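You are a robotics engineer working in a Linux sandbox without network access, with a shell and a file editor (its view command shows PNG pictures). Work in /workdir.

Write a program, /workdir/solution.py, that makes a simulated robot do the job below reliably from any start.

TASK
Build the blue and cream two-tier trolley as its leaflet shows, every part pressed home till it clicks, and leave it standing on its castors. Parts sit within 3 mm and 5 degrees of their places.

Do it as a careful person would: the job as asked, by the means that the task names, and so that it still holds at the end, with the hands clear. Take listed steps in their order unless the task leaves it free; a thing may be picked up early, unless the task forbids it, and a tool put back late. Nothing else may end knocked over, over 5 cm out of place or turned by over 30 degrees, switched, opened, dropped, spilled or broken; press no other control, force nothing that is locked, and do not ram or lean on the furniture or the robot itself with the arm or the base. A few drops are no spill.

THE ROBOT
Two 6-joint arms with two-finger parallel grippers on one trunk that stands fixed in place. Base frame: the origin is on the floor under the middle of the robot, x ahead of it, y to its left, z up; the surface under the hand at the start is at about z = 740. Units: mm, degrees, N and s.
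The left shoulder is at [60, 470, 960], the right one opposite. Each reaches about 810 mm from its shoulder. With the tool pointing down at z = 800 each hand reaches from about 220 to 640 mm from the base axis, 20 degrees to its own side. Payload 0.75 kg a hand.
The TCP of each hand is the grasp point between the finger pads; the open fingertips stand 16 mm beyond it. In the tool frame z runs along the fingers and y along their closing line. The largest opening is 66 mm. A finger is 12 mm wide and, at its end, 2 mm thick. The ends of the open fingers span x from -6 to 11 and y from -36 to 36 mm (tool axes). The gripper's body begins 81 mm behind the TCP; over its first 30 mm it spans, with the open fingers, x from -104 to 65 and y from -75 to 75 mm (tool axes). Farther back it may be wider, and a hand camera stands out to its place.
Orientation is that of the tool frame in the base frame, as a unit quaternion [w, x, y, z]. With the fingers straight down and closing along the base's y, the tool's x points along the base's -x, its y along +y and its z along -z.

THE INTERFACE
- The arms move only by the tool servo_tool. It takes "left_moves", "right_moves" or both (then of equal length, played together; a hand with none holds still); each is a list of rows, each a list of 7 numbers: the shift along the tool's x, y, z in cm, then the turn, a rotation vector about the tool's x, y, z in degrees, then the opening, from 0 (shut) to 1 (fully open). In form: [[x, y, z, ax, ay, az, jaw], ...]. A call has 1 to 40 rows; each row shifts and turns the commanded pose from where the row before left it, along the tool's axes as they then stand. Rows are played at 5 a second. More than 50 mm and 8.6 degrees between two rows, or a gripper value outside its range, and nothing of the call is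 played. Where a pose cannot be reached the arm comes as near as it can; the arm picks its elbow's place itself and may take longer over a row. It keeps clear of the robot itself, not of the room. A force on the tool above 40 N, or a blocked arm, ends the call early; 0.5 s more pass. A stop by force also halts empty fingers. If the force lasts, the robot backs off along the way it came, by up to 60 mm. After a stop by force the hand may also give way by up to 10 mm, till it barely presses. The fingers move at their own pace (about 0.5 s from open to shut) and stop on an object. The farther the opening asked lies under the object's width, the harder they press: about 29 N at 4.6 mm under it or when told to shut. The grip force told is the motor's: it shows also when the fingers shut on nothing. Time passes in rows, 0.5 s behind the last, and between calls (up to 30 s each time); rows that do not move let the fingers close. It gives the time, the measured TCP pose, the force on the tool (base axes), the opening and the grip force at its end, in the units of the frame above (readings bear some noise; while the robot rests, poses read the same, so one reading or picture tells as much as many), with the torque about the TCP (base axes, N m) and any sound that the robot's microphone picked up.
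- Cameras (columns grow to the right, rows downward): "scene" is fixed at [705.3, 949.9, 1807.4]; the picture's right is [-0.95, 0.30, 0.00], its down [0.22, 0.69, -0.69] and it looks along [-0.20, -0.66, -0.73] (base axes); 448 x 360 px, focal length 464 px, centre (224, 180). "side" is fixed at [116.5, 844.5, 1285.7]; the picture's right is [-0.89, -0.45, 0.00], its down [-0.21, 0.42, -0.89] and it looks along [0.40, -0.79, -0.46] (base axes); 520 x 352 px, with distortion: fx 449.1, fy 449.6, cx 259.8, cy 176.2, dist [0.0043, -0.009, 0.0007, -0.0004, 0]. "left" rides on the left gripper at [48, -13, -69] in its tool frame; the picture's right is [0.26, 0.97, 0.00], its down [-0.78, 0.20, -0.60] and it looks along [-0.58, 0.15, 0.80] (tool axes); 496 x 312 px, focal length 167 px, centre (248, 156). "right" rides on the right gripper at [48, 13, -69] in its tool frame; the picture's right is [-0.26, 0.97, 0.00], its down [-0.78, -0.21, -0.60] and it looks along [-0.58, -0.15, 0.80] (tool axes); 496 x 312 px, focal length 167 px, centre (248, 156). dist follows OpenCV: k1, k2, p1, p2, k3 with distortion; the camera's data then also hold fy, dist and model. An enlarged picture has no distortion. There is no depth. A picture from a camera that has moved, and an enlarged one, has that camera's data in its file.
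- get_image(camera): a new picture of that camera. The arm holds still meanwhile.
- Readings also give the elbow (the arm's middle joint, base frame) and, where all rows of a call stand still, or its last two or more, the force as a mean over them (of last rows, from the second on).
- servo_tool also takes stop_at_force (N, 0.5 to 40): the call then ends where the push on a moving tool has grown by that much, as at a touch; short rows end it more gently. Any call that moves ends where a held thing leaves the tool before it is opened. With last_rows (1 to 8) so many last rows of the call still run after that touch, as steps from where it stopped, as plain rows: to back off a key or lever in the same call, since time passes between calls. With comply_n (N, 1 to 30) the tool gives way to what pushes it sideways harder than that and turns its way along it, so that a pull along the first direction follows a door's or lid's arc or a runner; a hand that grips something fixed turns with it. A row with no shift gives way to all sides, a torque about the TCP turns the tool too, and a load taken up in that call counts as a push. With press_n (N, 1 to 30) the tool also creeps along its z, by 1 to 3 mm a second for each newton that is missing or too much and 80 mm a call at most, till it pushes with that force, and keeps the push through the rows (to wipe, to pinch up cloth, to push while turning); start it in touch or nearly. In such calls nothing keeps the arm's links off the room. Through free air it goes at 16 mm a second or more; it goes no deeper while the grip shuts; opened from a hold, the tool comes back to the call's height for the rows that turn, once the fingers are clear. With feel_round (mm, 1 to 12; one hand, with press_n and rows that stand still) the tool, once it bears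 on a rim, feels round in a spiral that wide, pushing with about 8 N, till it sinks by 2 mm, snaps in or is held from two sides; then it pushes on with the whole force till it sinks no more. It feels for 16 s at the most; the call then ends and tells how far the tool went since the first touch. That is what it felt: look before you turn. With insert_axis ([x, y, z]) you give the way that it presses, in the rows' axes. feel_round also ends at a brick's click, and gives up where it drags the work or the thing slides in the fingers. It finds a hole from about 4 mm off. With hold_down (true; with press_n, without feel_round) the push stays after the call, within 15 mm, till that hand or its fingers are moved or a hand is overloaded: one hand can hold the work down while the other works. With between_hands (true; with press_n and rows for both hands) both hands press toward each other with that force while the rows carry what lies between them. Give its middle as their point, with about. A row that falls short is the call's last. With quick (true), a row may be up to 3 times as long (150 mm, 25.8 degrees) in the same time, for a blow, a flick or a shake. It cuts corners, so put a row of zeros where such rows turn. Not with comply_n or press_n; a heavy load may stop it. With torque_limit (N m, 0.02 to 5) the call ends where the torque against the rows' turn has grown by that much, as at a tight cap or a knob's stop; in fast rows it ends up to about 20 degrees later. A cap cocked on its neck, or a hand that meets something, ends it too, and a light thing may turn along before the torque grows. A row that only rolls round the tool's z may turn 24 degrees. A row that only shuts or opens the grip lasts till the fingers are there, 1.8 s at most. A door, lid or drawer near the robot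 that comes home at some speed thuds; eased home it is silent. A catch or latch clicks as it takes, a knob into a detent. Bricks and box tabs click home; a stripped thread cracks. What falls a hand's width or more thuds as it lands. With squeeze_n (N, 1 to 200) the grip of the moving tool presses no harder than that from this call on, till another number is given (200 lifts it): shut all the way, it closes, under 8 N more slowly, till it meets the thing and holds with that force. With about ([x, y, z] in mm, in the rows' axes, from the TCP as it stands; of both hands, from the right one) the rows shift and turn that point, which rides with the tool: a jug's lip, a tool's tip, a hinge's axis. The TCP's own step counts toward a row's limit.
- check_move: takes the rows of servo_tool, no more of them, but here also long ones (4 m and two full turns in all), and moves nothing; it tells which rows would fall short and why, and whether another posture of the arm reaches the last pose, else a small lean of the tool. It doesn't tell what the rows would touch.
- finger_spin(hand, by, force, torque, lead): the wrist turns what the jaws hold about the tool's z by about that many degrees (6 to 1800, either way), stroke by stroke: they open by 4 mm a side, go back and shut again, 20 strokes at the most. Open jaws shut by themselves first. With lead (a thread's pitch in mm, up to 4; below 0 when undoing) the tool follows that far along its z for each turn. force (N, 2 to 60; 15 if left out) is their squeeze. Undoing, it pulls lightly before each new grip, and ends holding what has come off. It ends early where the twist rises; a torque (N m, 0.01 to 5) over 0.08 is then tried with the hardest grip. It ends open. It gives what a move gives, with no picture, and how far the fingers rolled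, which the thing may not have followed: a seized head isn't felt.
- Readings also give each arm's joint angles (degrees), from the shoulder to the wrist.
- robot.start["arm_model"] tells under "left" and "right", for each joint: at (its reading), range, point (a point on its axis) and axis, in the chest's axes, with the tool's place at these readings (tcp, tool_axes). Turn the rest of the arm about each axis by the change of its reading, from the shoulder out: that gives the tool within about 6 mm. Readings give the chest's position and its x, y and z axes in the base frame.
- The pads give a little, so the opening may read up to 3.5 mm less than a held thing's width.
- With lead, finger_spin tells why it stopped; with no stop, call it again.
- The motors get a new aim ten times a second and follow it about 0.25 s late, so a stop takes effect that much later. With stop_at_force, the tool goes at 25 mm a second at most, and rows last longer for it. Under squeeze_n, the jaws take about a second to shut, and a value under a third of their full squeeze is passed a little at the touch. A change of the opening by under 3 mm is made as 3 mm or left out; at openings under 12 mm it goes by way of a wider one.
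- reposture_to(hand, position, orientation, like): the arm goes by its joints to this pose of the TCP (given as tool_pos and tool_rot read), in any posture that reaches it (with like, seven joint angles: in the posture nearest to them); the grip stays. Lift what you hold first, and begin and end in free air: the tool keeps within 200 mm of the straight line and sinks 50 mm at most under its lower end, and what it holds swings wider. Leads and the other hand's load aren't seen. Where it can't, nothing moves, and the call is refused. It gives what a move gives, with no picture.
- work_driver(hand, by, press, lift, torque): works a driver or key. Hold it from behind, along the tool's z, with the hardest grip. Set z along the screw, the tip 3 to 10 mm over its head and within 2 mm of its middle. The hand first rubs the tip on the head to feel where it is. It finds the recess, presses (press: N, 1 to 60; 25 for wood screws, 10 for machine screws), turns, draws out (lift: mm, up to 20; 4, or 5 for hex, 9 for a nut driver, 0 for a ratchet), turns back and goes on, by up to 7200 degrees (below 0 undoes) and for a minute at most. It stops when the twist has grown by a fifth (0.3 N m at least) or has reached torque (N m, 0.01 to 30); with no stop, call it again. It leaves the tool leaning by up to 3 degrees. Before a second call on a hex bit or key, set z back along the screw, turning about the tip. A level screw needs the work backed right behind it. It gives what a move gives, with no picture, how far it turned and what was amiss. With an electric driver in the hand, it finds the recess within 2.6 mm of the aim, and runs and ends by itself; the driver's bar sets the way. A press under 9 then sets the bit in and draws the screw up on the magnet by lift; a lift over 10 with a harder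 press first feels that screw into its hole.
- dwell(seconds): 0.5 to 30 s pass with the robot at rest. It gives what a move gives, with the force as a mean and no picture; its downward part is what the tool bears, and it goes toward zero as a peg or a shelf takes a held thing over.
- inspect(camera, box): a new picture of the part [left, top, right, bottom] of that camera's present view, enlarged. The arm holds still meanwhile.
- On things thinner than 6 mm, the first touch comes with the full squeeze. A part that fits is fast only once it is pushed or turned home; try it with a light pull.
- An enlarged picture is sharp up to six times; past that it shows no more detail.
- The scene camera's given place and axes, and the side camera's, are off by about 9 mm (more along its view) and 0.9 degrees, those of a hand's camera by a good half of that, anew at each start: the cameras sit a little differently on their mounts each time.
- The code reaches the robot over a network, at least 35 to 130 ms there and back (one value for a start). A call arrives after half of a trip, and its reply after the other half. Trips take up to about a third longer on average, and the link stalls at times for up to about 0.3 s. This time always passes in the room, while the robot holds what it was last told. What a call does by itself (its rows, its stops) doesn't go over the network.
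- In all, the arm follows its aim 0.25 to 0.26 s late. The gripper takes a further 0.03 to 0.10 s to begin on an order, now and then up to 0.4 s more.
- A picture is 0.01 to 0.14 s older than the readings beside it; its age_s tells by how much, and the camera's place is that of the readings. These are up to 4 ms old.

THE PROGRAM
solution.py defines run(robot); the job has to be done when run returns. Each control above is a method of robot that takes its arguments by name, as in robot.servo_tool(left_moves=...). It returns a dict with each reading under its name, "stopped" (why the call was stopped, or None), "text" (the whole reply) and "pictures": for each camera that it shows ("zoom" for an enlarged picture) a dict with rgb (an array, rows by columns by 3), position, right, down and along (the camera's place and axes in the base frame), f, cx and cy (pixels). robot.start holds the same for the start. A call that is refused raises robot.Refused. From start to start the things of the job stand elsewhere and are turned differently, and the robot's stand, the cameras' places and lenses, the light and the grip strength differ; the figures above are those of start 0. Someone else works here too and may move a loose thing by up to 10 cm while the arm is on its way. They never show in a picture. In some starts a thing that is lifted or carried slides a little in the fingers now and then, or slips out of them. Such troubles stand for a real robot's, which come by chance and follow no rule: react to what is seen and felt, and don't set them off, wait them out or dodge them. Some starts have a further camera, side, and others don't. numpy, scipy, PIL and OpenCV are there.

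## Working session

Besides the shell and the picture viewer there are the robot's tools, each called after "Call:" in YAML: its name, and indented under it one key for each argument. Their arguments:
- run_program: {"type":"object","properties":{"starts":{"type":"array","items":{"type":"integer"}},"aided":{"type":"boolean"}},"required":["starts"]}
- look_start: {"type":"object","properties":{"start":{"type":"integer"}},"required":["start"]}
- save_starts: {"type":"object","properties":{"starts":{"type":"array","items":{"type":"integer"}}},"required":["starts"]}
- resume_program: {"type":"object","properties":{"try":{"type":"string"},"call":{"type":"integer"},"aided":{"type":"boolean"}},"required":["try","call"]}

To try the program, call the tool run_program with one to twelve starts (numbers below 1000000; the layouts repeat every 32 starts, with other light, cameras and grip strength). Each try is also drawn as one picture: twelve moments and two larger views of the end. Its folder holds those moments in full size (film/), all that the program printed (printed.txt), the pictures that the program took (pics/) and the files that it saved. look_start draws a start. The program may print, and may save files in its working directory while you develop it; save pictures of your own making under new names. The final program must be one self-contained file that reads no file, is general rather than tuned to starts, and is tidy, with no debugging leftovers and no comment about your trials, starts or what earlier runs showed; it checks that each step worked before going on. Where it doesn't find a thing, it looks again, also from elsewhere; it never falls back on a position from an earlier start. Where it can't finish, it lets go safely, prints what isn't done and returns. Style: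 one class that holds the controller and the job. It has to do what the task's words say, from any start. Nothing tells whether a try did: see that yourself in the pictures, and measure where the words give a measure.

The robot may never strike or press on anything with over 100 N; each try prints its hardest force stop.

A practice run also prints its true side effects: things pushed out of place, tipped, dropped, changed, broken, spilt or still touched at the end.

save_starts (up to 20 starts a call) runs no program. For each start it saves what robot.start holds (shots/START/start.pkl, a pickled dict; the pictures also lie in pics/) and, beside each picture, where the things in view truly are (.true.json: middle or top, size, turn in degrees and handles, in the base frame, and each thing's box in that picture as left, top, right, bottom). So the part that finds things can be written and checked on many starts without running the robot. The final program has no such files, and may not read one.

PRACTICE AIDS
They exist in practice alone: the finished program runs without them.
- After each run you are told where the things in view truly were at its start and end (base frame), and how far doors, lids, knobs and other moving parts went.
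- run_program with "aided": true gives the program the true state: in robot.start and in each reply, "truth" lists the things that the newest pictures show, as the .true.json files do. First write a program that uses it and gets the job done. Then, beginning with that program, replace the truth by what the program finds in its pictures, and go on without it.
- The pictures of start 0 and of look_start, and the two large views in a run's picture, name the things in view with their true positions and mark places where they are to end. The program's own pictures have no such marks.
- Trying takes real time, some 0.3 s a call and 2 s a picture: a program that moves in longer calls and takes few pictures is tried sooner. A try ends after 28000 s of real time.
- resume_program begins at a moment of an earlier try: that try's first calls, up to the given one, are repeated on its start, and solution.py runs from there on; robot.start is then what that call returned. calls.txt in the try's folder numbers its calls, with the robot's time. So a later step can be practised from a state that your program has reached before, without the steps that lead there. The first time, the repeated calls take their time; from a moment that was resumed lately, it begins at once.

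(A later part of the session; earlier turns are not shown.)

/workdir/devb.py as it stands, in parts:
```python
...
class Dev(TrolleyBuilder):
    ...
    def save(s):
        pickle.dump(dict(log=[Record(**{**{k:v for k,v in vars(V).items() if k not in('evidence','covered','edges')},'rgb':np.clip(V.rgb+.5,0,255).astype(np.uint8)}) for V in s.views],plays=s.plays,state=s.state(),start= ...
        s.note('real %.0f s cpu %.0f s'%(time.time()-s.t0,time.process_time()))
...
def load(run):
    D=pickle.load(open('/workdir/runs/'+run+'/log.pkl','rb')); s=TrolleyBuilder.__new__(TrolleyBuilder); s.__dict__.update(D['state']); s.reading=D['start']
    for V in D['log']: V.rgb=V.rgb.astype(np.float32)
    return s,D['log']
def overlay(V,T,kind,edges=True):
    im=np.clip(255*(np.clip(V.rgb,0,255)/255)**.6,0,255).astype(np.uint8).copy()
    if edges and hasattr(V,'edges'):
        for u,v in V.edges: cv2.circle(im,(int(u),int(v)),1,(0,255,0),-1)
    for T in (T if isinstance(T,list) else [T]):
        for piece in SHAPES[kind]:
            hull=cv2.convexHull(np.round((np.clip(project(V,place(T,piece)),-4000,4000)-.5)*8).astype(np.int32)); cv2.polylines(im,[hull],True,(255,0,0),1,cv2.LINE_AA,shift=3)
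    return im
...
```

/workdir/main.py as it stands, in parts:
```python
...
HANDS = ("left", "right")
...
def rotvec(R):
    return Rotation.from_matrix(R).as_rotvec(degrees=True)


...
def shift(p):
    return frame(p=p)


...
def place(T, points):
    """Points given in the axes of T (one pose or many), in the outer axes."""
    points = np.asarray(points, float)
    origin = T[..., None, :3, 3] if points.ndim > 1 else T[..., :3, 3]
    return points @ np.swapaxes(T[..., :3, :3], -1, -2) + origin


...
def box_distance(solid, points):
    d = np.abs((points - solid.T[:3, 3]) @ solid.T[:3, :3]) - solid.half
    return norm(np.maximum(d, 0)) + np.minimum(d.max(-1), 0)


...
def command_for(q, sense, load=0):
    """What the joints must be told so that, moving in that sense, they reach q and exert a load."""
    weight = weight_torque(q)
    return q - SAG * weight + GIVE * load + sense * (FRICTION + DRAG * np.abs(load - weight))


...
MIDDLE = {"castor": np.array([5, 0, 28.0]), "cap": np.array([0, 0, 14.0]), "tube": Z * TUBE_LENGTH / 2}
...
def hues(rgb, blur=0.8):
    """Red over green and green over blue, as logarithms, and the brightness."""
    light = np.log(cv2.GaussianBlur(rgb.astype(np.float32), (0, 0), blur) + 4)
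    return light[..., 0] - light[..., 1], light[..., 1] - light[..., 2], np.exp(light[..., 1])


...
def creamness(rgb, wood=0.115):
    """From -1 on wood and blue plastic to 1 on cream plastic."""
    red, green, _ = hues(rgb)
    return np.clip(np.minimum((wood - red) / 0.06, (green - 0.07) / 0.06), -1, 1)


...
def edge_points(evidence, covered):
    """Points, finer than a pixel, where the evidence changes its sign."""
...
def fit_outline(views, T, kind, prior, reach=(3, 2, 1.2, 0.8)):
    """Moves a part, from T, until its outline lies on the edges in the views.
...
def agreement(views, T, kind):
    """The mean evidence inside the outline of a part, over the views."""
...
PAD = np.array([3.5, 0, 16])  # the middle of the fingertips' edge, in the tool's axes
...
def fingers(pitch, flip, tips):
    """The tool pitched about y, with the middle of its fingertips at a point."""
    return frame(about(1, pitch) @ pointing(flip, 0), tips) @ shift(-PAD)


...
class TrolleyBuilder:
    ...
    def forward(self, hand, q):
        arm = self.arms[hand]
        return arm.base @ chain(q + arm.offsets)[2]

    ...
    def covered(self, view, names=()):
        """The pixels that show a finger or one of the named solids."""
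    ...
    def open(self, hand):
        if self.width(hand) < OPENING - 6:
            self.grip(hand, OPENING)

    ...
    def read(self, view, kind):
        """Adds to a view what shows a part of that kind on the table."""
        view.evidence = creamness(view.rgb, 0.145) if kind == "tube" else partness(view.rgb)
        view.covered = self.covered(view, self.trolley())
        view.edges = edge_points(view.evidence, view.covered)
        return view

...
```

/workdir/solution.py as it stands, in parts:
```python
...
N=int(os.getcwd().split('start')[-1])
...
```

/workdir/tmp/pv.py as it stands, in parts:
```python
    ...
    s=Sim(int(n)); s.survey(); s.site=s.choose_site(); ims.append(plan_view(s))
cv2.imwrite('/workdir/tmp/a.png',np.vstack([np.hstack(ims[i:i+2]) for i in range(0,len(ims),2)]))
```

```bash
cd /workdir; cut -c1-140 runs/052_start3/notes.txt | grep -v "last look\|recheck blue False" | sed -n 18,150p
```

```text
[106 t118 v33] table 260.0 556.0
[115 t128 v36] examine castor 1054.15 0.85 [295.68 174.31 752.32] [-0.03 -1.   -0.  ] [ 0.02  0.   -1.  ]
[115 t128 v36] shift [295.68 174.31 752.32] [('left', 'stem', 3)]
[126 t143 v37] took stem [10.7]
[127 t146 v37] lay [ 365. -140.  740.] 280.0 5.44 [ -58.28   58.9    58.52  -21.53   36.06 -146.4 ]
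[142 t167 v40] examine castor 1123.88 0.88 [ 358.02 -139.69  755.53] [-0.25 -0.82  0.51] [ 0.95 -0.3  -0.01]
[153 t182 v41] took stem [10.7]
[154 t185 v41] meet [430.   0. 910.] [0.18 0.68 0.71] 12.07 [ 47.96  32.22  76.83  19.98  42.54 140.04]
[154 t185 v41] REFUSED reposture_to it found no way there; nothing moved [ 47.74  30.25   0.    76.69  20.23  42.23 140.3 ]
[158 t192 v41] taker 7.56 [-34.66  39.13  67.03 -49.48  66.73  -3.24]
[164 t203 v41] took hood [29.3]
[164 t203 v41] handed [ 0.65 -0.64 -1.21] [ 0.1  -0.25 -0.05]
[170 t212 v42] tray blue 128 [504.74  58.54 773.72] [ 0. -0. -1.] 89.48
[171 t214 v42] insert 1 0 11.75 [ -35.4    32.04   96.3    -2.47   53.76 -126.2 ]
[174 t222 v42] hooked [ -4.55   2.59 -10.37] 29.0
[176 t223 v42] TEXT ['heard: snap']
[176 t224 v42] push 9 [0, 0] [-2.01  0.2  -1.65] [[-0.4, -1.4, 10.8]]
[190 t239 v45] examine castor 996.42 0.85 [294.6  352.27 754.22] [-0.01 -0.85  0.53] [ 1.   -0.01 -0.  ]
[201 t255 v46] took stem [10.7]
[202 t257 v46] meet [430.   0. 910.] [ 0.18 -0.68  0.71] 11.99 [ -44.5    30.05   81.79  -32.22   39.58 -131.91]
[206 t263 v46] taker 7.18 [37.25 36.96 70.91 44.74 62.41  3.29]
[213 t276 v46] took hood [29.6]
[213 t276 v46] handed [-0.24 -0.25 -0.14] [-0.52 -0.04 -0.42]
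[219 t284 v47] tray blue 125 [500.48  63.02 774.14] [ 0.  0. -1.] 90.4
[220 t286 v47] insert 3 0 6.91 [ 49.12  45.5   70.67  -2.94  63.79 139.74]
[224 t297 v47] hooked [ -4.15  -3.89 -10.89] 29.0
[226 t299 v47] push 9 [0, 0] [-1.17 -1.81 -1.7 ] [[1.8, 2.3, 11.1]]
[227 t299 v47] TEXT ['heard: snap']
[227 t300 v47] push 16 [0, 0] [-1.45 -1.72 -2.78] [[-2.9, -1.8, 13.2]]
[230 t304 v47] site [465.   15.  775.1] 128.19
[240 t314 v50] examine cap 328.99 0.82 [ 531.5  -173.58  749.31] [ 0.14 -0.99 -0.03] [ 0.99  0.14 -0.02]
[240 t314 v50] shift [ 531.5  -173.58  749.31] [('right', 'cap', 10), ('right', 'lump', 73)]
[247 t325 v51] took cap [16.5]
[248 t328 v51] lay [ 385. -210.  740.] 0.0 -58.36 [ 38.56  34.7  100.97  -0.4   46.82  36.96]
[264 t349 v54] examine cap 315.01 0.81 [382.55 -54.02 749.86] [0.88 0.47 0.06] [-0.46  0.88 -0.11]
[264 t349 v54] shift [382.55 -54.02 749.86] [('left', 'cap', 84), ('left', 'lump', 108), ('right', 'cap', 35), ('right', 'lump', 98)]
[276 t366 v55] took cap [17.1]
[277 t369 v55] lay [445. 300. 740.] 100.0 -40.85 [-30.79  41.77  89.67  15.25  66.56  38.04]
[294 t390 v58] examine cap 306.3 0.84 [390.11 128.17 749.98] [0.73 0.68 0.04] [-0.68  0.73 -0.05]
[294 t390 v58] shift [390.11 128.17 749.98] [('left', 'cap', 15), ('left', 'lump', 89), ('right', 'cap', 41), ('right', 'lump', 114)]
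[301 t400 v59] took cap [16.5]
[302 t402 v59] lay [445. 400. 740.] 100.0 -35.4 [-23.59  41.39  96.15  26.95  67.92  37.37]
[319 t424 v62] examine castor 1254.0 0.87 [406.63 472.47 754.87] [-0.78 -0.36  0.51] [ 0.42 -0.91 -0.  ]
[319 t424 v62] shift [406.63 472.47 754.87] [('left', 'wheel', 19), ('left', 'stem', 10)]
[330 t440 v63] took wheel [22.6]
[331 t442 v63] lay [295. 180. 740.] 100.0 58.71 [-48.65  25.37 118.56  -2.76  37.7   30.36]
[347 t463 v66] examine castor 1090.53 0.87 [291.89 183.12 755.26] [-0.17  0.84  0.52] [-0.98 -0.18 -0.02]
[353 t473 v67] TROUBLE the fingers met something
[357 t479 v68] tray blue 144 [495.88  55.59 774.17] [ 0. -0. -1.] 89.86
[360 t483 v69] tray blue 131 [496.01  55.64 774.19] [-0.  0. -1.] 89.89
[369 t491 v72] examine castor 1091.53 0.88 [291.83 183.31 754.57] [-0.16  0.84  0.51] [-0.98 -0.18 -0.01]
[381 t509 v73] took stem [10.7]
[382 t511 v73] meet [430.   0. 910.] [0.   0.86 0.52] 14.59 [ 43.94  34.45  75.17  35.44  48.26 113.65]
[385 t516 v73] taker 12.59 [-30.95  40.7   74.79 -69.37  68.26   7.47]
[390 t525 v73] took hood [30.2]
[390 t525 v73] handed [ 0.52  0.44 -0.4 ] [ 0.01 -0.27 -0.18]
[396 t534 v74] tray blue 129 [496.02  55.93 773.99] [ 0. -0. -1.] 89.92
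[397 t536 v74] insert 0 19 9.8 [-31.66  51.03  61.17  11.02  60.36 125.91]
[402 t547 v74] hooked [ -6.15   2.46 -12.06] 30.2
[404 t549 v74] push 9 [0, 0] [-0.35  0.11  0.57] [[4.9, -2.8, 11.8]]
[405 t549 v74] TEXT ['heard: snap']
[405 t550 v74] push 16 [0, 0] [-1.12  0.61 -0.3 ] [[0.5, 1.4, 15.7]]
[436 t584 v82] thing [346.43 145.14 750.  ] 1192 79.45
[445 t593 v85] examine cap 306.56 0.79 [447.83 400.35 749.65] [-0.15  0.99 -0.  ] [-0.99 -0.15  0.05]
[454 t602 v88] examine cap 294.68 0.79 [450.35 298.   749.54] [ 0.27  0.96 -0.04] [-0.96  0.27  0.09]
[466 t615 v91] examine castor 1034.98 0.87 [354.29 148.77 754.61] [-0.84 -0.22  0.5 ] [ 0.23 -0.97 -0.05]
[466 t615 v91] shift [354.29 148.77 754.61] [('left', 'wheel', 10), ('right', 'wheel', 96)]
[477 t630 v92] took wheel [22.6]
[478 t632 v92] lay [295. 190. 740.] 120.0 -60.05 [-48.56  24.75 119.52  -1.98  38.53   9.81]
[493 t652 v95] examine castor 1040.6 0.85 [299.9  182.66 754.94] [-0.45  0.73  0.52] [-0.86 -0.5  -0.04]
[504 t668 v96] took stem [10.7]
[505 t671 v96] meet [380.   0. 910.] [ 0.74 -0.43  0.52] 29.1 [-59.98  28.45  81.51  19.18  47.82 136.94]
[508 t676 v96] taker 26.41 [ 35.48  42.06  75.79  67.45  70.64 -37.9 ]
[517 t690 v96] took hood [0.0]
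[517 t690 v96] TROUBLE the fingers missed the hood
[518 t693 v96] lay [295. 190. 740.] 120.0 -50.08 [-51.44  47.32  81.93   1.59  83.1    5.51]
[532 t715 v97] tray blue 144 [491.65  57.12 774.23] [ 0. -0. -1.] 91.47
[535 t719 v98] tray blue 129 [491.83  56.88 774.13] [-0. -0. -1.] 91.47
[544 t728 v101] examine cap 211.65 0.55 [308.62 167.27 749.51] [-0.27  0.96  0.  ] [-0.96 -0.27  0.03]
[553 t737 v104] examine castor 962.42 0.88 [317.1  149.95 753.28] [ 0.49 -0.87 -0.03] [-0.87 -0.49  0.01]
[553 t737 v104] shift [317.1  149.95 753.28] [('left', 'wheel', 7), ('left', 'stem', 6), ('right', 'wheel', 71)]
[564 t752 v105] took wheel [22.6]
[565 t754 v105] lay [295. 190. 740.] 100.0 -61.13 [-47.77  24.69 119.94  -2.65  37.15  31.15]
[580 t773 v108] examine castor 1085.56 0.86 [293.51 194.16 755.11] [-0.16  0.83  0.53] [-0.98 -0.17 -0.03]
[591 t788 v109] took stem [10.7]
[592 t791 v109] meet [380.   0. 910.] [ 0.74 -0.43  0.52] 28.6 [-59.87  28.65  80.88  18.35  48.68 137.72]
[595 t797 v109] taker 27.58 [ 35.15  41.06  75.45  65.85  70.92 -36.52]
[600 t806 v109] took hood [30.4]
[600 t806 v109] handed [-0.39  0.23 -0.54] [ 0.1  -0.2  -0.28]
[606 t815 v110] tray blue 98 [491.58  57.21 774.06] [ 0.  0. -1.] 91.41
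[607 t817 v110] insert 2 18 24.73 [ 43.99  56.05  55.23 -29.4   49.02  58.03]
[615 t831 v110] hooked [ -5.72  -2.25 -10.11] 30.2
[617 t833 v110] push 9 [0, 0] [-1.53 -0.76  0.4 ] [[4.9, 3.7, 12.3]]
[618 t833 v110] TEXT ['heard: snap']
[618 t835 v110] push 16 [0, 0] [-2.24 -0.97 -0.65] [[-1.5, -3.7, 14.9]]
[621 t839 v110] site [465.   15.  775.1] 128.19
[621 t839 v110] MARK castors
[625 t844 v111] tray blue 145 [488.13  55.49 774.33] [ 0. -0. -1.] 90.0
[626 t846 v111] raise -5.0 3.52 [-33.04  36.58  60.54   0.63  81.02 -34.89]
[628 t849 v111] raise -15.0 9.34 [ 43.93  40.87  54.31 -13.45  73.89  45.86]
[636 t862 v111] TROUBLE the fingers met something
[642 t869 v112] tray blue 145 [488.83  58.98 774.17] [ 0. -0. -1.] 90.14
[645 t873 v113] tray blue 131 [488.64  59.34 774.19] [ 0. -0. -1.] 90.12
[649 t879 v114] tray blue 143 [488.4   59.24 773.92] [ 0. -0. -1.] 90.15
[650 t881 v114] raise -5.0 3.4 [-32.86  36.3   61.02   0.62  80.8  -34.72]
[652 t884 v114] raise -15.0 9.61 [  44.58   39.95   56.32  -13.63   72.94 -133.27]
[660 t896 v114] TROUBLE the fingers met something
[667 t905 v115] tray blue 140 [495.    55.26 773.99] [ 0. -0. -1.] 91.75
[670 t909 v116] tray blue 132 [495.15  54.79 774.2 ] [-0. -0. -1.] 91.8
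[674 t915 v117] tray blue 145 [494.65  55.13 774.1 ] [ 0. -0. -1.] 91.66
[675 t917 v117] raise -5.0 3.54 [-32.94  36.42  60.8    0.62  80.9  -34.8 ]
[677 t920 v117] raise -15.0 9.45 [ 44.02  41.08  53.94 -13.45  74.06  45.92]
[685 t932 v117] TROUBLE the fingers met something
[691 t940 v118] tray blue 143 [492.24  59.01 774.09] [ 0. -0. -1.] 91.78
[694 t943 v119] tray blue 133 [492.14  58.87 774.25] [ 0.  0. -1.] 91.76
[698 t949 v120] tray blue 146 [491.97  58.98 774.25] [ 0. -0. -1.] 91.8
[699 t951 v120] raise -5.0 3.45 [-32.75  36.15  61.29   0.61  80.68 -34.62]
[701 t954 v120] raise -20.0 9.54 [ 45.44  38.33  59.87 -17.83  67.82  49.36]
[707 t964 v120] TROUBLE the fingers met something
[714 t972 v121] tray blue 131 [509.52  58.04 774.17] [ 0. -0. -1.] 99.03
[717 t976 v122] tray blue 135 [509.75  57.87 774.32] [-0. -0. -1.] 99.06
[721 t982 v123] tray blue 138 [509.42  58.01 774.2 ] [ 0. -0. -1.] 99.1
[722 t984 v123] raise -5.0 3.77 [-32.28  35.46  62.5    0.58  80.14 -34.17]
[724 t987 v123] raise -20.0 9.35 [ 45.84  39.23  58.26 -17.85  68.61  49.57]
[735 t1005 v123] took wheel [33.1, 22.9]
[735 t1005 v123] TROUBLE the fingers missed the wheel
[737 t1006 v123] STOPPED reposture_to stopped (left hand): the held thing left the tool; the commanded pose is now the measured one
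[737 t1006 v123] TEXT ['heard: thud', 'stopped (left hand): the held thing left the tool; the commanded pose is now the measured one']
[738 t1010 v123] lay [ 365. -300.  740.] 200.0 -54.05 [ 47.34  24.31 119.14 -35.7   55.49 140.82]
[739 t1010 v123] TEXT ['heard: pop']
[748 t1026 v124] tray blue 101 [509.09  -9.75 774.14] [ 0. -0. -1.] 75.68
[751 t1030 v125] tray blue 111 [509.65 -10.56 774.52] [-0. -0. -1.] 75.71
[751 t1030 v125] Traceback (most recent call last):
```

```bash
cd /workdir; cut -c1-140 runs/052_start8/notes.txt | grep -v "last look\|recheck blue False" | grep -E "leaflet|tube|table|TROUBLE|strip|block|site" | head -20;  cut -c1-140 runs/052_start11/notes.txt | grep -v "recheck blue False" | awk '/leaflet|\] tube|table|strip|block/{print} /MARK upright/{f=1} f' | grep -v "tray blue" | head -75
```

```text
[99 t107 v31] leaflet [623.73  71.71 740.  ] -3.0 446.0 24
[99 t107 v31] cap strip 0.21 [326.  18. 754.] 90
[99 t107 v31] castor block 0.18 [476. 352. 762.] 177
[106 t120 v33] tube 0.61 [526. 324. 762.] 0
[106 t120 v33] tube 0.59 [526. 368. 762.] 0
[106 t120 v33] tube 0.58 [526. 458. 762.] 0
[106 t120 v33] tube 0.58 [526. 412. 762.] 0
[106 t120 v33] table 256.0 556.0
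[258 t350 v51] site [465.   30.  775.1] 142.46
[519 t730 v85] site [465.   30.  775.1] 142.46
[577 t828 v91] TROUBLE a tube can't be reached
[584 t838 v93] TROUBLE a tube can't be reached
[591 t847 v95] TROUBLE a tube can't be reached
[598 t857 v97] TROUBLE a tube can't be reached
[605 t866 v99] TROUBLE a tube can't be reached
    self.persist(self.fit_tube, corner)
[102 t109 v31] leaflet [623.47 -44.95 740.  ] -3.32 442.0 24
[102 t109 v31] cap strip 0.21 [318. -80. 754.] 90
[102 t109 v31] castor block 0.17 [344. 270. 762.] 90
[109 t122 v33] tube 0.9 [562. 308. 762.] 22
[109 t122 v33] tube 0.9 [596. 224. 762.] 22
[109 t122 v33] tube 0.89 [580. 266. 762.] 20
[109 t122 v33] tube 0.89 [546. 350. 762.] 20
[109 t122 v33] tube 0.5 [ 252. -596.  762.] -88
[109 t122 v33] table 252.0 456.0
[520 t735 v79] MARK upright
[524 t739 v80] last look 0.12 11.16 [-30.44  54.67  64.71  33.02  46.54 106.06]
[524 t739 v80] TROUBLE the tube has moved
[536 t755 v83] last look 0.64 14.34 [-29.94  55.02  63.2   32.32  47.26 -72.56]
[540 t762 v83] took tube [10.9]
[541 t764 v83] meet [330.   0. 910.] [0.71 0.   0.71] 13.44 [-45.46  37.12 106.31  20.89 -76.36 -63.  ]
[542 t766 v83] REFUSED reposture_to it found no way there; nothing moved [ 41.02  27.61   0.    87.83 -27.54 -57.24  68.87]
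[542 t766 v83] REFUSED reposture_to it found no way there; nothing moved [ 38.21  31.61   0.    84.76 -29.6  -21.09  71.31]
[548 t774 v83] taker 10.06 [54.76 25.39 78.37  6.2  48.58 32.02]
[555 t786 v83] took tube [10.5]
[555 t786 v83] handed [ 0.39 -0.52  0.77] [-0.48 -0.09 -0.29]
[562 t799 v84] insert 3 33 11.46 [  16.82   37.04   95.84   82.77   47.22 -121.87]
[571 t812 v86] watch 2 0.5 [ 1.13 -0.9  -4.54] [-0.  -0.9 -0. ]
[577 t822 v86] hooked [ 4.41  2.61 -0.68] 10.5
[593 t846 v89] watch 2 0.46 [-0.5 -0.   0.7] [0. 0. 0.]
[600 t858 v89] hooked [5.8  3.38 0.14] 10.5
[616 t882 v92] watch 2 0.53 [ 0.2 -0.6  1. ] [0. 0. 0.]
[622 t893 v92] hooked [ 2.43  2.6  -6.55] 10.5
[624 t894 v92] TEXT ['heard: snap']
[624 t895 v92] push 9 [0, 0] [ 0.53 -2.94  0.83] [[-4.3, -1.2, 13.9]]
[632 t906 v93] last look 0.29 9.74 [-26.57  48.34  77.02  35.46  38.81 -72.96]
[632 t906 v93] TROUBLE the tube has moved
[644 t921 v96] last look 0.28 9.72 [-26.57  48.34  77.02  35.46  38.81 -72.96]
[644 t921 v96] TROUBLE the tube has moved
[656 t936 v99] last look 0.27 9.73 [-26.57  48.34  77.02  35.46  38.81 -72.96]
[656 t936 v99] TROUBLE the tube has moved
[668 t951 v102] last look 0.26 9.72 [-26.57  48.34  77.02  35.46  38.81 -72.96]
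[668 t951 v102] TROUBLE the tube has moved
[680 t966 v105] last look 0.33 9.72 [-26.57  48.34  77.02  35.46  38.81 -72.96]
[687 t976 v105] took tube [10.5]
[688 t979 v105] meet [330.   0. 910.] [0.71 0.   0.71] 10.83 [-45.37  37.06 106.26  21.3  -76.11 -63.17]
[688 t979 v105] REFUSED reposture_to it found no way there; nothing moved [ 39.1   22.45   0.    77.01 -13.26 -40.31  77.69]
[689 t980 v105] REFUSED reposture_to it found no way there; nothing moved [ 39.1   22.45   0.    76.97 -13.26 -40.31  77.69]
[694 t987 v105] taker 8.51 [54.75 25.36 78.36  6.31 48.52 32.07]
[702 t1000 v105] took tube [10.5]
[702 t1000 v105] handed [-0.55 -0.38  1.33] [-0.91  0.06 -0.  ]
[709 t1014 v106] insert 2 35 10.51 [  19.28   29.15  112.29   70.37   64.11 -136.03]
[718 t1026 v108] watch 2 0.52 [-1.7  0.2 -5.3] [-0.   0.6 -0. ]
[725 t1038 v108] hooked [ 0.57  1.78 -6.43] 10.5
[727 t1038 v108] TEXT ['heard: snap']
[727 t1040 v108] push 9 [0, 0] [-0.78 -4.11 -0.29] [[-3.3, -1.8, 16.5]]
[735 t1050 v109] last look 0.7 9.66 [-23.23  43.31  87.52  39.79  33.86 -77.29]
[742 t1061 v109] took tube [10.9]
[747 t1068 v110] insert 1 31 10.88 [-24.02  40.69  90.3  -89.65  42.39 -60.63]
[758 t1084 v112] watch 2 0.58 [ 1.2 -1.9  1.7] [ 0.  -0.6 -0. ]
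[765 t1096 v112] hooked [ 2.08 -1.3  -7.09] 10.9
[767 t1098 v112] push 9 [0, 0] [-1.83  1.64  0.61] [[-0.5, -0.1, 13.0]]
[768 t1098 v112] TEXT ['heard: snap']
[768 t1099 v112] push 16 [0, 0] [-1.05  2.28 -0.6 ] [[-1.2, 1.0, 20.5]]
[775 t1108 v113] last look 0.51 15.09 [-16.21  40.69  89.07  20.2   35.69 -52.59]
[777 t1113 v113] took tube [10.9]
[782 t1121 v114] insert 0 3 9.75 [-27.11  50.69  77.09 -63.85  90.75 -49.44]
[792 t1135 v116] watch 2 0.73 [0.4  0.4  1.99] [ 0.   0.9 -0. ]
[798 t1146 v116] hooked [ 1.91 -0.22 -5.08] 10.9
[800 t1146 v116] TEXT ['heard: snap']
[800 t1148 v116] push 9 [0, 0] [ 0.29  5.45 -0.39] [[-5.1, 2.7, 16.1]]
[803 t1152 v116] MARK tubes
[807 t1157 v117] tray cream 98 [ 463.15 -428.94  742.47] [ 0.   -0.01  1.  ] 4.22
[810 t1160 v118] tray cream 99 [ 463.13 -429.26  742.66] [ 0. -0.  1.] 4.2
[810 t1160 v118] cream grip -5.0 0.0 7.56 [ 19.28  30.16 107.79  -4.36  36.37  16.48]
[814 t1164 v119] last look (81, np.float64(4.3453417049158105), array([-0.06,  0.14,  2.53]))
[821 t1174 v119] took wall [1.6]
[824 t1178 v120] in hand 37 1.34 [ 0.65  0.97 -2.01] [ 0.96 -0.01  0.37]
[828 t1184 v121] mount 6.75 [ 55.18  34.84  51.85   0.28  88.44 -34.21]
[832 t1188 v122] in hand 37 1.35 [-0.    0.05  0.64] [ 0.2   0.42 -0.03]
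[841 t1203 v123] in hand 36 1.34 [-0.1  -0.04  0.31] [-0.52 -0.27 -0.19]
```

```bash
cd /workdir; tail -32 runs/052_start11/notes.txt | cut -c1-150 | head -14; cat > tmp/v1.py <<'E'
from devb import *
s,L=load('052_start11')
ims=[V for V in L if V.tag=='take' and V.n>520]
print([V.n for V in ims])
out=[]
for V in ims[:3]+ims[-2:]:
    ev=np.repeat(((V.evidence+1)*127 if hasattr(V,'evidence') else (creamness(V.rgb,.145)+1)*127)[...,None],3,2)
    out.append(np.hstack([np.clip(V.rgb,0,255),ev]).astype(np.uint8))
im=np.vstack(out); cv2.imwrite('tmp/a.png',cv2.resize(im,None,fx=.7,fy=.7)[...,::-1])
E
PYTHONPATH=. python3 tmp/v1.py
```

```text
    self.travel(hand, q)
    ~~~~~~~~~~~^^^^^^^^^
  File "/workdir/main.py", line 826, in travel
    pending, refusals = self.route(hand, goal), 0
                        ~~~~~~~~~~^^^^^^^^^^^^
  File "/workdir/main.py", line 780, in route
    raise RuntimeError(f"no free way for the {hand} arm")
RuntimeError: no free way for the left arm

During handling of the above exception, another exception occurred:

Traceback (most recent call last):
  File "/workdir/devb.py", line 37, in go
    try: job(s)Traceback (most recent call last):
  File "/workdir/tmp/v1.py", line 1, in <module>
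    from devb import *
  File "/workdir/devb.py", line 2, in <module>
    from main import *
  File "/workdir/main.py", line 10, in <module>
    import cv2
ModuleNotFoundError: No module named 'cv2'
```

View /workdir/tmp/a.png

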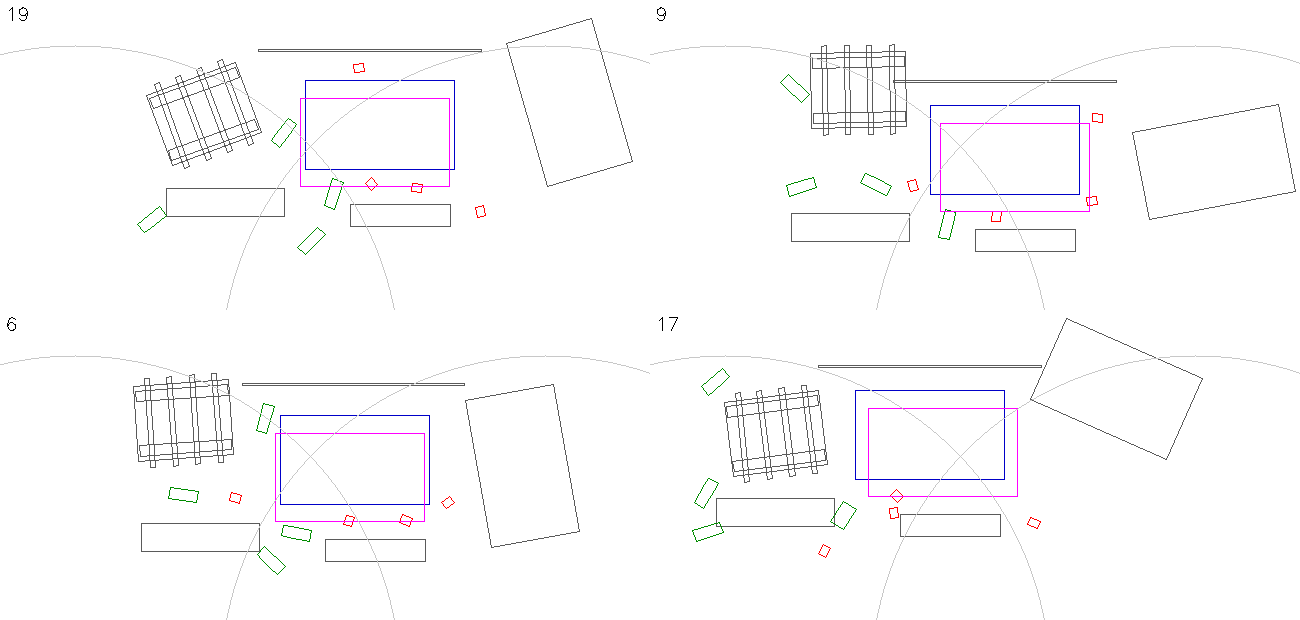

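```bash
cd /workdir; cat > py <<'E'
#!/bin/bash
PYTHONPATH=$PYTHONPATH:/workdir:/workdir/tmp exec python3 "$@"
E
chmod +x py; ./py tmp/v1.py; grep -n "depths" -A8 runs/052_start11/notes.txt | cut -c1-150
```

```text
[524, 536, 632, 644, 656, 668, 680, 735, 775]
211:[841 t1203 v123] depths [-0.03 -3.46  4.82  1.39]
212-[843 t1208 v123] recheck blue False False
213-[847 t1214 v124] TROUBLE no free way for the left arm
214-[851 t1226 v124] Traceback (most recent call last):
215-  File "/workdir/main.py", line 1955, in persist
216-    return step(*arguments)
217-  File "/workdir/main.py", line 1874, in mount_cream_tray
218-    self.recheck("blue", OTHER[hand], True)
219-    ~~~~~~~~~~~~^^^^^^^^^^^^^^^^^^^^^^^^^^^
```

View /workdir/tmp/a.png

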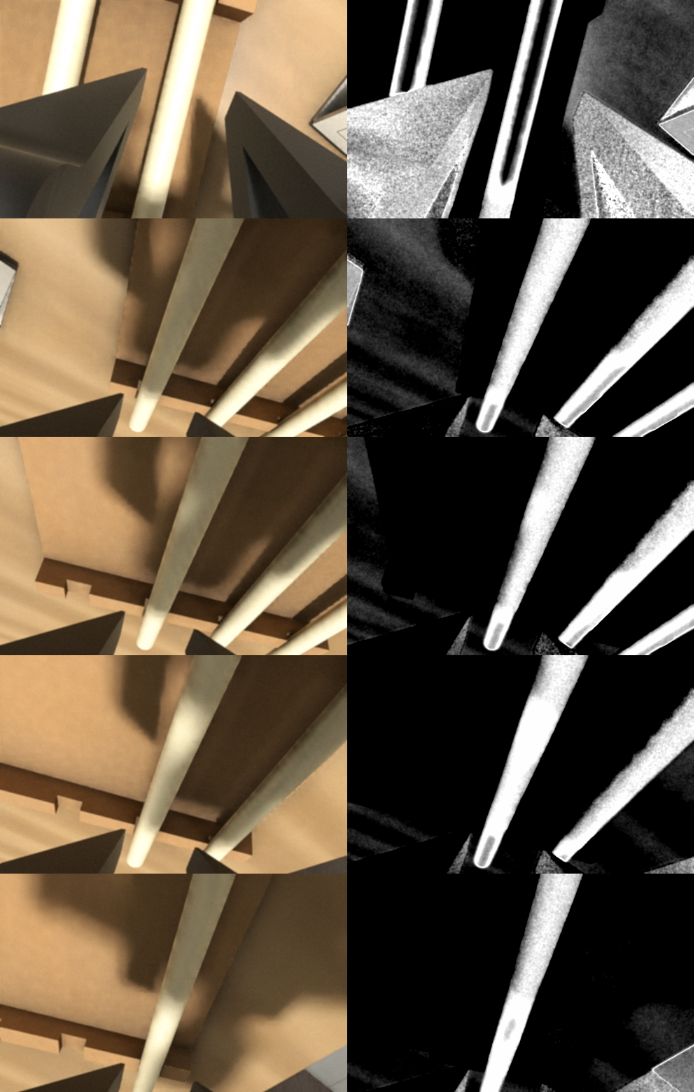

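```bash
cd /workdir; cat > tmp/pl.py <<'E'
import sys
from devb import *
run,a,b=sys.argv[1],int(sys.argv[2]),int(sys.argv[3])
D=pickle.load(open('runs/'+run+'/log.pkl','rb')); s,L=load(run)
for n,tag,h,q0,c0,cs,q1,sense in D['plays']:
    if a<=n<=b:
        exp=q0+(cs[-1]-command_for(q1,sense))-(c0-command_for(q0,sense)) if c0 is not None else q0
        T=s.forward(h,q1)
        print(n,tag,h[0],len(cs),'tip',place(T,PAD).round(1),'q',q1.round(1),'resid',(cs[-1]-command_for(q1,sense)).round(2))
E
./py tmp/pl.py 052_start3 347 354; echo; ./py tmp/pl.py 052_start3 508 518; echo;  ./py tmp/pl.py 052_start3 628 637; echo; ./py tmp/pl.py 052_start2 206 215; sed -n 350,354p runs/052_start3/calls.txt | cut -c1-200
```

```text
353 glide/settle r 20 tip [300.9 173.4 764. ] q [ 63.5  62.2  52.9  38.1  37.2 115.3] resid [-0.02  1.    1.08 -0.36  0.07  0.3 ]

509 glide/settle r 22 tip [409.6 -32.5 926.1] q [ 32.5  40.2  76.1  66.2  73.9 -37.9] resid [ 0.03  0.04  0.26 -0.26 -0.06  0.3 ]
510 <genexpr>/creep r 2 tip [409.3 -33.8 923.1] q [ 32.5  40.3  76.1  65.5  73.8 -36.9] resid [ 0.01 -0.05  0.24 -0.19 -0.03 -0.09]
511 glide/settle r 10 tip [403.  -13.1 912.4] q [ 34.9  41.9  75.3  66.8  70.9 -36.9] resid [ 0.57 -0.03  0.22 -0.05 -0.06 -0.43]
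512 <genexpr>/creep r 2 tip [403.5 -12.  913.4] q [ 34.9  41.9  75.3  67.2  70.7 -37.7] resid [ 1.09 -0.01  0.2  -0.31  0.08  0.04]
513 <genexpr>/creep r 2 tip [401.7 -11.4 912.7] q [ 35.1  42.   75.2  67.   71.  -37.5] resid [ 1.45 -0.11  0.34 -0.33 -0.03  0.23]
514 <genexpr>/creep r 2 tip [401.2 -11.3 912.2] q [ 35.1  42.   75.1  66.8  71.  -37.2] resid [ 1.73 -0.14  0.39 -0.17  0.02  0.2 ]
515 <genexpr>/creep r 2 tip [401.  -11.2 912.1] q [ 35.2  42.   75.1  66.7  71.  -37.1] resid [ 1.75 -0.12  0.4   0.04  0.11  0.12]
516 <genexpr>/creep r 2 tip [400.8 -11.1 912.2] q [ 35.2  42.1  75.   66.7  71.1 -36.9] resid [ 1.74 -0.17  0.48  0.21  0.1  -0.16]
518 glide/recover l 12 tip [383.1  -6.7 959.4] q [-60.6  25.6  76.4  17.1  55.3 140.2] resid [ 0.57  0.19 -0.31 -0.26  0.17  0.36]

631 glide/settle l 22 tip [401.5 197.  794.6] q [-38.9  27.4 101.8   2.5  49.1 -43.4] resid [-0.08  1.19  0.1  -0.06 -0.85 -0.12]
632 <genexpr>/creep l 2 tip [403.3 195.7 794.8] q [-38.9  27.4 101.7   2.5  48.6 -43.1] resid [-0.11  2.4   0.15 -0.46 -1.37 -0.27]
633 <genexpr>/creep l 2 tip [406.2 193.3 794.8] q [-38.7  27.6 101.4   2.1  48.  -43.1] resid [-0.28  2.54  0.48 -0.53 -1.24 -0.3 ]
634 <genexpr>/creep l 2 tip [406.3 193.6 794.8] q [-38.6  27.6 101.4   1.8  48.  -42.7] resid [-0.41  2.54  0.79 -0.77 -1.11 -0.28]
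635 <genexpr>/creep l 2 tip [406.1 194.  794.7] q [-38.3  27.5 101.5   1.1  48.  -42.5] resid [-0.69  2.57  1.03 -0.68 -0.98 -0.07]
636 <genexpr>/creep l 2 tip [405.5 194.6 794.6] q [-38.5  27.5 101.6   1.7  48.1 -42.6] resid [-1.06  2.62  1.18 -0.31 -0.93 -0.59]

207 glide/settle r 22 tip [439.3 -49.9 930.3] q [ 30.9  35.4  80.5  61.6  63.4 -14.1] resid [-0.01 -0.21  0.29  0.08 -0.28 -0.16]
208 glide/settle r 10 tip [439.1 -31.8 913.1] q [ 32.9  37.9  79.2  62.5  60.2 -14.2] resid [ 0.76 -0.25 -0.03 -0.04 -0.01  0.29]
209 <genexpr>/creep r 2 tip [437.8 -31.1 912. ] q [ 33.1  38.   79.1  62.1  60.3 -13.6] resid [ 1.34 -0.35 -0.22  0.29  0.27  0.07]
210 <genexpr>/creep r 2 tip [437.4 -30.8 912.3] q [ 33.1  38.1  78.8  61.9  60.6 -13.4] resid [ 1.88 -0.46 -0.31  0.72  0.43 -0.21]
211 <genexpr>/creep r 2 tip [436.9 -30.6 912. ] q [ 33.1  38.3  78.6  61.9  60.9 -13.8] resid [ 2.01 -0.63 -0.39  1.09  0.5   0.  ]
212 <genexpr>/creep r 2 tip [435.9 -29.8 912.3] q [ 33.2  38.5  78.2  62.   61.5 -13.6] resid [ 1.94 -0.89 -0.36  1.35  0.33  0.04]
213 <genexpr>/creep r 2 tip [434.8 -27.8 913.5] q [ 33.4  38.6  78.   62.1  61.7 -13.3] resid [ 1.69 -0.98 -0.45  1.41  0.43 -0.1 ]
350 469.2 s reposture_to
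351 470.2 s dwell
352 470.3 s inspect
353 473.3 s servo_tool
354 475.8 s reposture_to
```

```bash
cd /workdir; cat > tmp/ho.py <<'E'
import sys,re,glob
from devb import *
for d in sorted(glob.glob('runs/05[12]_*')):
    run=d[5:]; D=pickle.load(open(d+'/log.pkl','rb')); s,L=load(run); N=open(d+'/notes.txt').read().split('\n')
    for i,l in enumerate(N):
        if ' meet ' in l and 'took stem' in N[i-1]:
            v=[np.array(x.split(),float) for x in re.findall(r'\[([-\d\. ]+)\]',l[l.index('meet'):])]
            n=int(l[1:].split()[0]); h=[p[2] for p in D['plays'] if p[0]<=n][-1]
            T=s.forward(h,v[2]); z=v[1]
            res=[x for x in N[i:i+8] if 'handed' in x or 'TROUBLE' in x][0]
            print(run,n,h,'tool z.part z %.0f'%np.degrees(np.arcsin(T[:3,2]@z)),'tool x.part z %.1f'%(T[:3,0]@z),res[res.index(']')+2:][:60])
s,L=load('052_start3')
ims=[V for V in L if V.n in(352,)]+[V for V in L if 620<V.n<626]
cv2.imwrite('tmp/a.png',np.hstack([np.clip(V.rgb,0,255) for V in ims]).astype(np.uint8)[...,::-1])
E
./py tmp/ho.py
```

```text
051_start0 128 right tool z.part z 7 tool x.part z -1.0 handed [ 0.03 -1.23  0.19] [-1.1  -0.05 -0.45]
051_start0 206 left tool z.part z -5 tool x.part z 1.0 handed [-0.34  0.61 -0.79] [0.37 0.02 0.04]
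051_start0 354 right tool z.part z -5 tool x.part z -1.0 handed [-0.02 -0.29 -0.26] [-0.3   0.02  0.32]
051_start0 400 left tool z.part z -11 tool x.part z -1.0 handed [-0.03  0.29 -0.21] [0.06 0.13 0.26]
051_start13 155 right tool z.part z -2 tool x.part z 1.0 handed [ 2.18  0.93 -1.33] [-0.08 -0.35  0.02]
051_start13 208 right tool z.part z -3 tool x.part z -1.0 handed [-0.79 -1.12 -0.32] [-0.01  0.08  0.36]
051_start13 271 left tool z.part z -2 tool x.part z 1.0 handed [ 0.39  0.8  -1.34] [-0.02  0.19 -0.03]
051_start13 490 right tool z.part z -1 tool x.part z 1.0 handed [ 0.61 -0.45  0.14] [ 0.25 -0.34 -0.45]
051_start13 543 left tool z.part z -2 tool x.part z 1.0 handed [ 1.61 -0.15 -1.14] [ 0.62  0.06 -0.4 ]
052_start0 125 right tool z.part z 8 tool x.part z -1.0 handed [-0.3  -1.26  0.84] [-1.54 -0.04  0.04]
052_start0 205 left tool z.part z -5 tool x.part z 1.0 handed [ 0.01  0.04 -1.26] [-0.04 -0.27  0.19]
052_start0 353 right tool z.part z -3 tool x.part z -1.0 handed [-0.02 -0.11  0.04] [-1.38  0.18 -0.01]
052_start0 403 left tool z.part z -10 tool x.part z -1.0 handed [ 0.28  0.08 -0.53] [0.45 0.21 0.34]
052_start1 153 right tool z.part z -1 tool x.part z 1.0 handed [ 0.14 -1.49 -2.28] [-1.12  0.29 -0.01]
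052_start1 205 left tool z.part z -1 tool x.part z 1.0 handed [-0.3  -0.38 -0.15] [-0.56  0.04  0.01]
052_start1 418 right tool z.part z 9 tool x.part z 1.0 handed [-0.15 -0.52 -0.01] [ 0.13 -0.03 -0.09]
052_start1 462 left tool z.part z -2 tool x.part z 1.0 handed [ 0.1  -0.03 -0.65] [ 1.14 -0.52 -0.08]
052_start11 160 right tool z.part z -1 tool x.part z 1.0 handed [ 0.21 -1.07 -0.87] [ 0.17 -0.53  0.04]
052_start11 213 left tool z.part z 4 tool x.part z -1.0 handed [ 0.78 -0.48 -0.93] [-0.09 -0.27  0.13]
052_start11 375 right tool z.part z -1 tool x.part z 1.0 handed [ 1.07 -0.69 -0.14] [-0.09 -0.5  -0.11]
052_start11 432 left tool z.part z 9 tool x.part z -1.0 handed [ 0.19 -0.52 -0.76] [-0.25 -0.04  0.27]
052_start2 150 right tool z.part z -1 tool x.part z 1.0 handed [ 0.81 -0.85 -0.41] [ 0.53 -0.55  0.1 ]
052_start2 201 left tool z.part z 8 tool x.part z -1.0 handed [-4.02  5.64  5.06] [ 0.74 -0.09 -1.32]
052_start3 154 right tool z.part z -11 tool x.part z 1.0 handed [ 0.65 -0.64 -1.21] [ 0.1  -0.25 -0.05]
052_start3 202 left tool z.part z -7 tool x.part z 1.0 handed [-0.24 -0.25 -0.14] [-0.52 -0.04 -0.42]
052_start3 382 right tool z.part z 8 tool x.part z 1.0 handed [ 0.52  0.44 -0.4 ] [ 0.01 -0.27 -0.18]
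052_start3 505 left tool z.part z -1 tool x.part z 1.0 TROUBLE the fingers missed the hood
052_start3 592 left tool z.part z -2 tool x.part z 1.0 handed [-0.39  0.23 -0.54] [ 0.1  -0.2  -0.28]
052_start8 156 right tool z.part z -4 tool x.part z 1.0 handed [-0.49 -0.18 -2.18] [ 0.11 -0.65 -0.11]
052_start8 230 left tool z.part z -2 tool x.part z 1.0 handed [0.54 0.08 0.  ] [0.3  0.01 0.2 ]
052_start8 410 right tool z.part z 4 tool x.part z -1.0 handed [ 0.26 -0.26 -0.51] [-0.11 -0.43  0.26]
052_start8 486 left tool z.part z -1 tool x.part z 1.0 handed [ 1.48 -0.12  0.21] [-0.26 -0.15  0.09]
```

View /workdir/tmp/a.png

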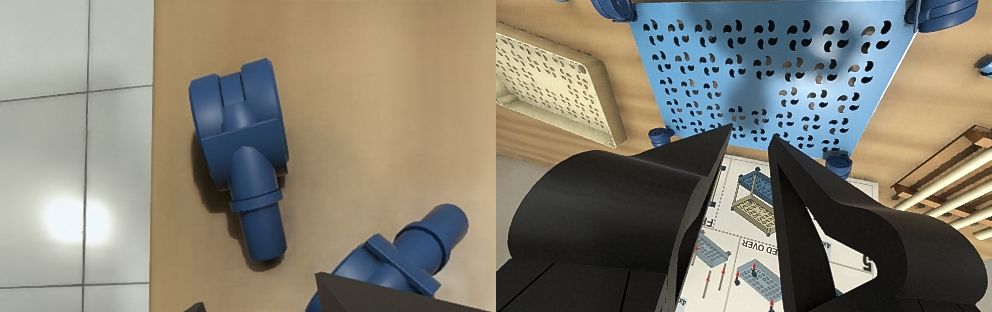

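```bash
cd /workdir
cat > tmp/tb.py <<'E'
import glob
from devb import *
def cream2(rgb,wood):
    red,green,light=hues(rgb)
    return np.clip(np.minimum((wood-red)/.06,np.maximum((green-.07)/.06,(light-235)/10)),-1,1)
ims=[]
for d in sorted(glob.glob('runs/05[12]_*')):
    run=d[5:]; s,L=load(run)
    for V in L:
        if V.tag!='take': continue
        tubes=[b for n,b in V.solids.items() if n.startswith('part') and b.half[2]>80]
        tip=place(V.fingers[HANDS.index(V.hand)][0],[0,0,60])
        if not tubes or not 22<V.fingers[HANDS.index(V.hand)][1]<26.6: continue
        b=min(tubes,key=lambda b:box_distance(b,tip))
        if box_distance(b,tip)>10: continue
        T=b.T@shift(-MIDDLE['tube']); s.solids=V.solids
        V.evidence=cream2(V.rgb,.145); V.covered=s.covered(V,[]); V.edges=edge_points(V.evidence,V.covered)
        T2=fit_outline([V],T,'tube',[.3,3,3,3,.1,.1],(5,3,1.5,1))
        print(run,V.n,'%.2f %.2f'%(agreement([V],T,'tube'),agreement([V],T2,'tube')),place(T2,MIDDLE['tube'])-place(T,MIDDLE['tube']),rotvec(T2[:3,:3]@T[:3,:3].T))
        if run=='052_start11': ims.append(overlay(V,[T,T2],'tube'))
cv2.imwrite('tmp/a.png',np.vstack([np.hstack(ims[:2]),np.hstack(ims[2:4])])[...,::-1])
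E
./py tmp/tb.py
```

```text
051_start0 543 0.36 0.49 [-29.34   1.43  -0.25] [-0.    0.11  0.7 ]
051_start0 596 0.49 0.02 [-33.75   0.12  -0.21] [-0.    0.13  0.48]
051_start0 630 0.44 0.46 [-3.96  0.67 -0.14] [ 0.01 -0.04 -0.43]
051_start13 700 0.68 0.76 [-10.61  -0.36  -0.19] [ 0.    0.02 -0.52]
051_start13 744 0.74 0.81 [-1.24  0.39 -0.09] [-0.02 -0.02  1.46]
051_start13 782 0.70 0.84 [-1.29  1.11 -0.09] [-0.02 -0.01  1.49]
052_start0 570 0.39 0.62 [-20.55   2.38  -0.27] [-0.01  0.09  0.61]
052_start0 616 0.64 0.65 [-18.79   0.33  -0.23] [0.   0.08 0.21]
052_start0 668 0.62 0.62 [-3.43  0.31 -0.17] [ 0.02 -0.04 -0.52]
052_start1 616 0.39 -0.82 [-39.62   2.41  -0.15] [0.01 0.13 0.53]
052_start1 666 0.51 -0.80 [-39.1    1.64  -0.12] [0.01 0.1  0.32]
052_start1 706 0.53 -0.73 [-40.93   0.45  -0.11] [0.01 0.1  0.64]
052_start11 524 0.86 0.92 [-0.13  0.56  0.  ] [-0.    0.01 -0.49]
052_start11 536 0.66 0.70 [-3.07 -0.52 -0.27] [ 0.02 -0.1  -0.44]
052_start11 632 0.30 0.64 [-5.49  1.02 -0.19] [ 0.01 -0.08  1.25]
052_start11 644 0.35 0.68 [-4.69  1.27 -0.23] [ 0.02 -0.11  1.27]
052_start11 656 0.33 0.68 [-5.22  1.17 -0.24] [ 0.02 -0.11  1.26]
052_start11 668 0.31 0.65 [-5.61  1.1  -0.25] [ 0.02 -0.12  1.24]
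052_start11 680 0.33 0.62 [-5.66  0.63 -0.22] [ 0.01 -0.09  1.18]
052_start11 735 0.72 0.76 [-2.76 -1.28 -0.2 ] [ 0.   -0.04 -1.14]
052_start11 775 0.51 0.67 [-19.38  -5.55  -0.19] [-0.01  0.01  0.66]
```

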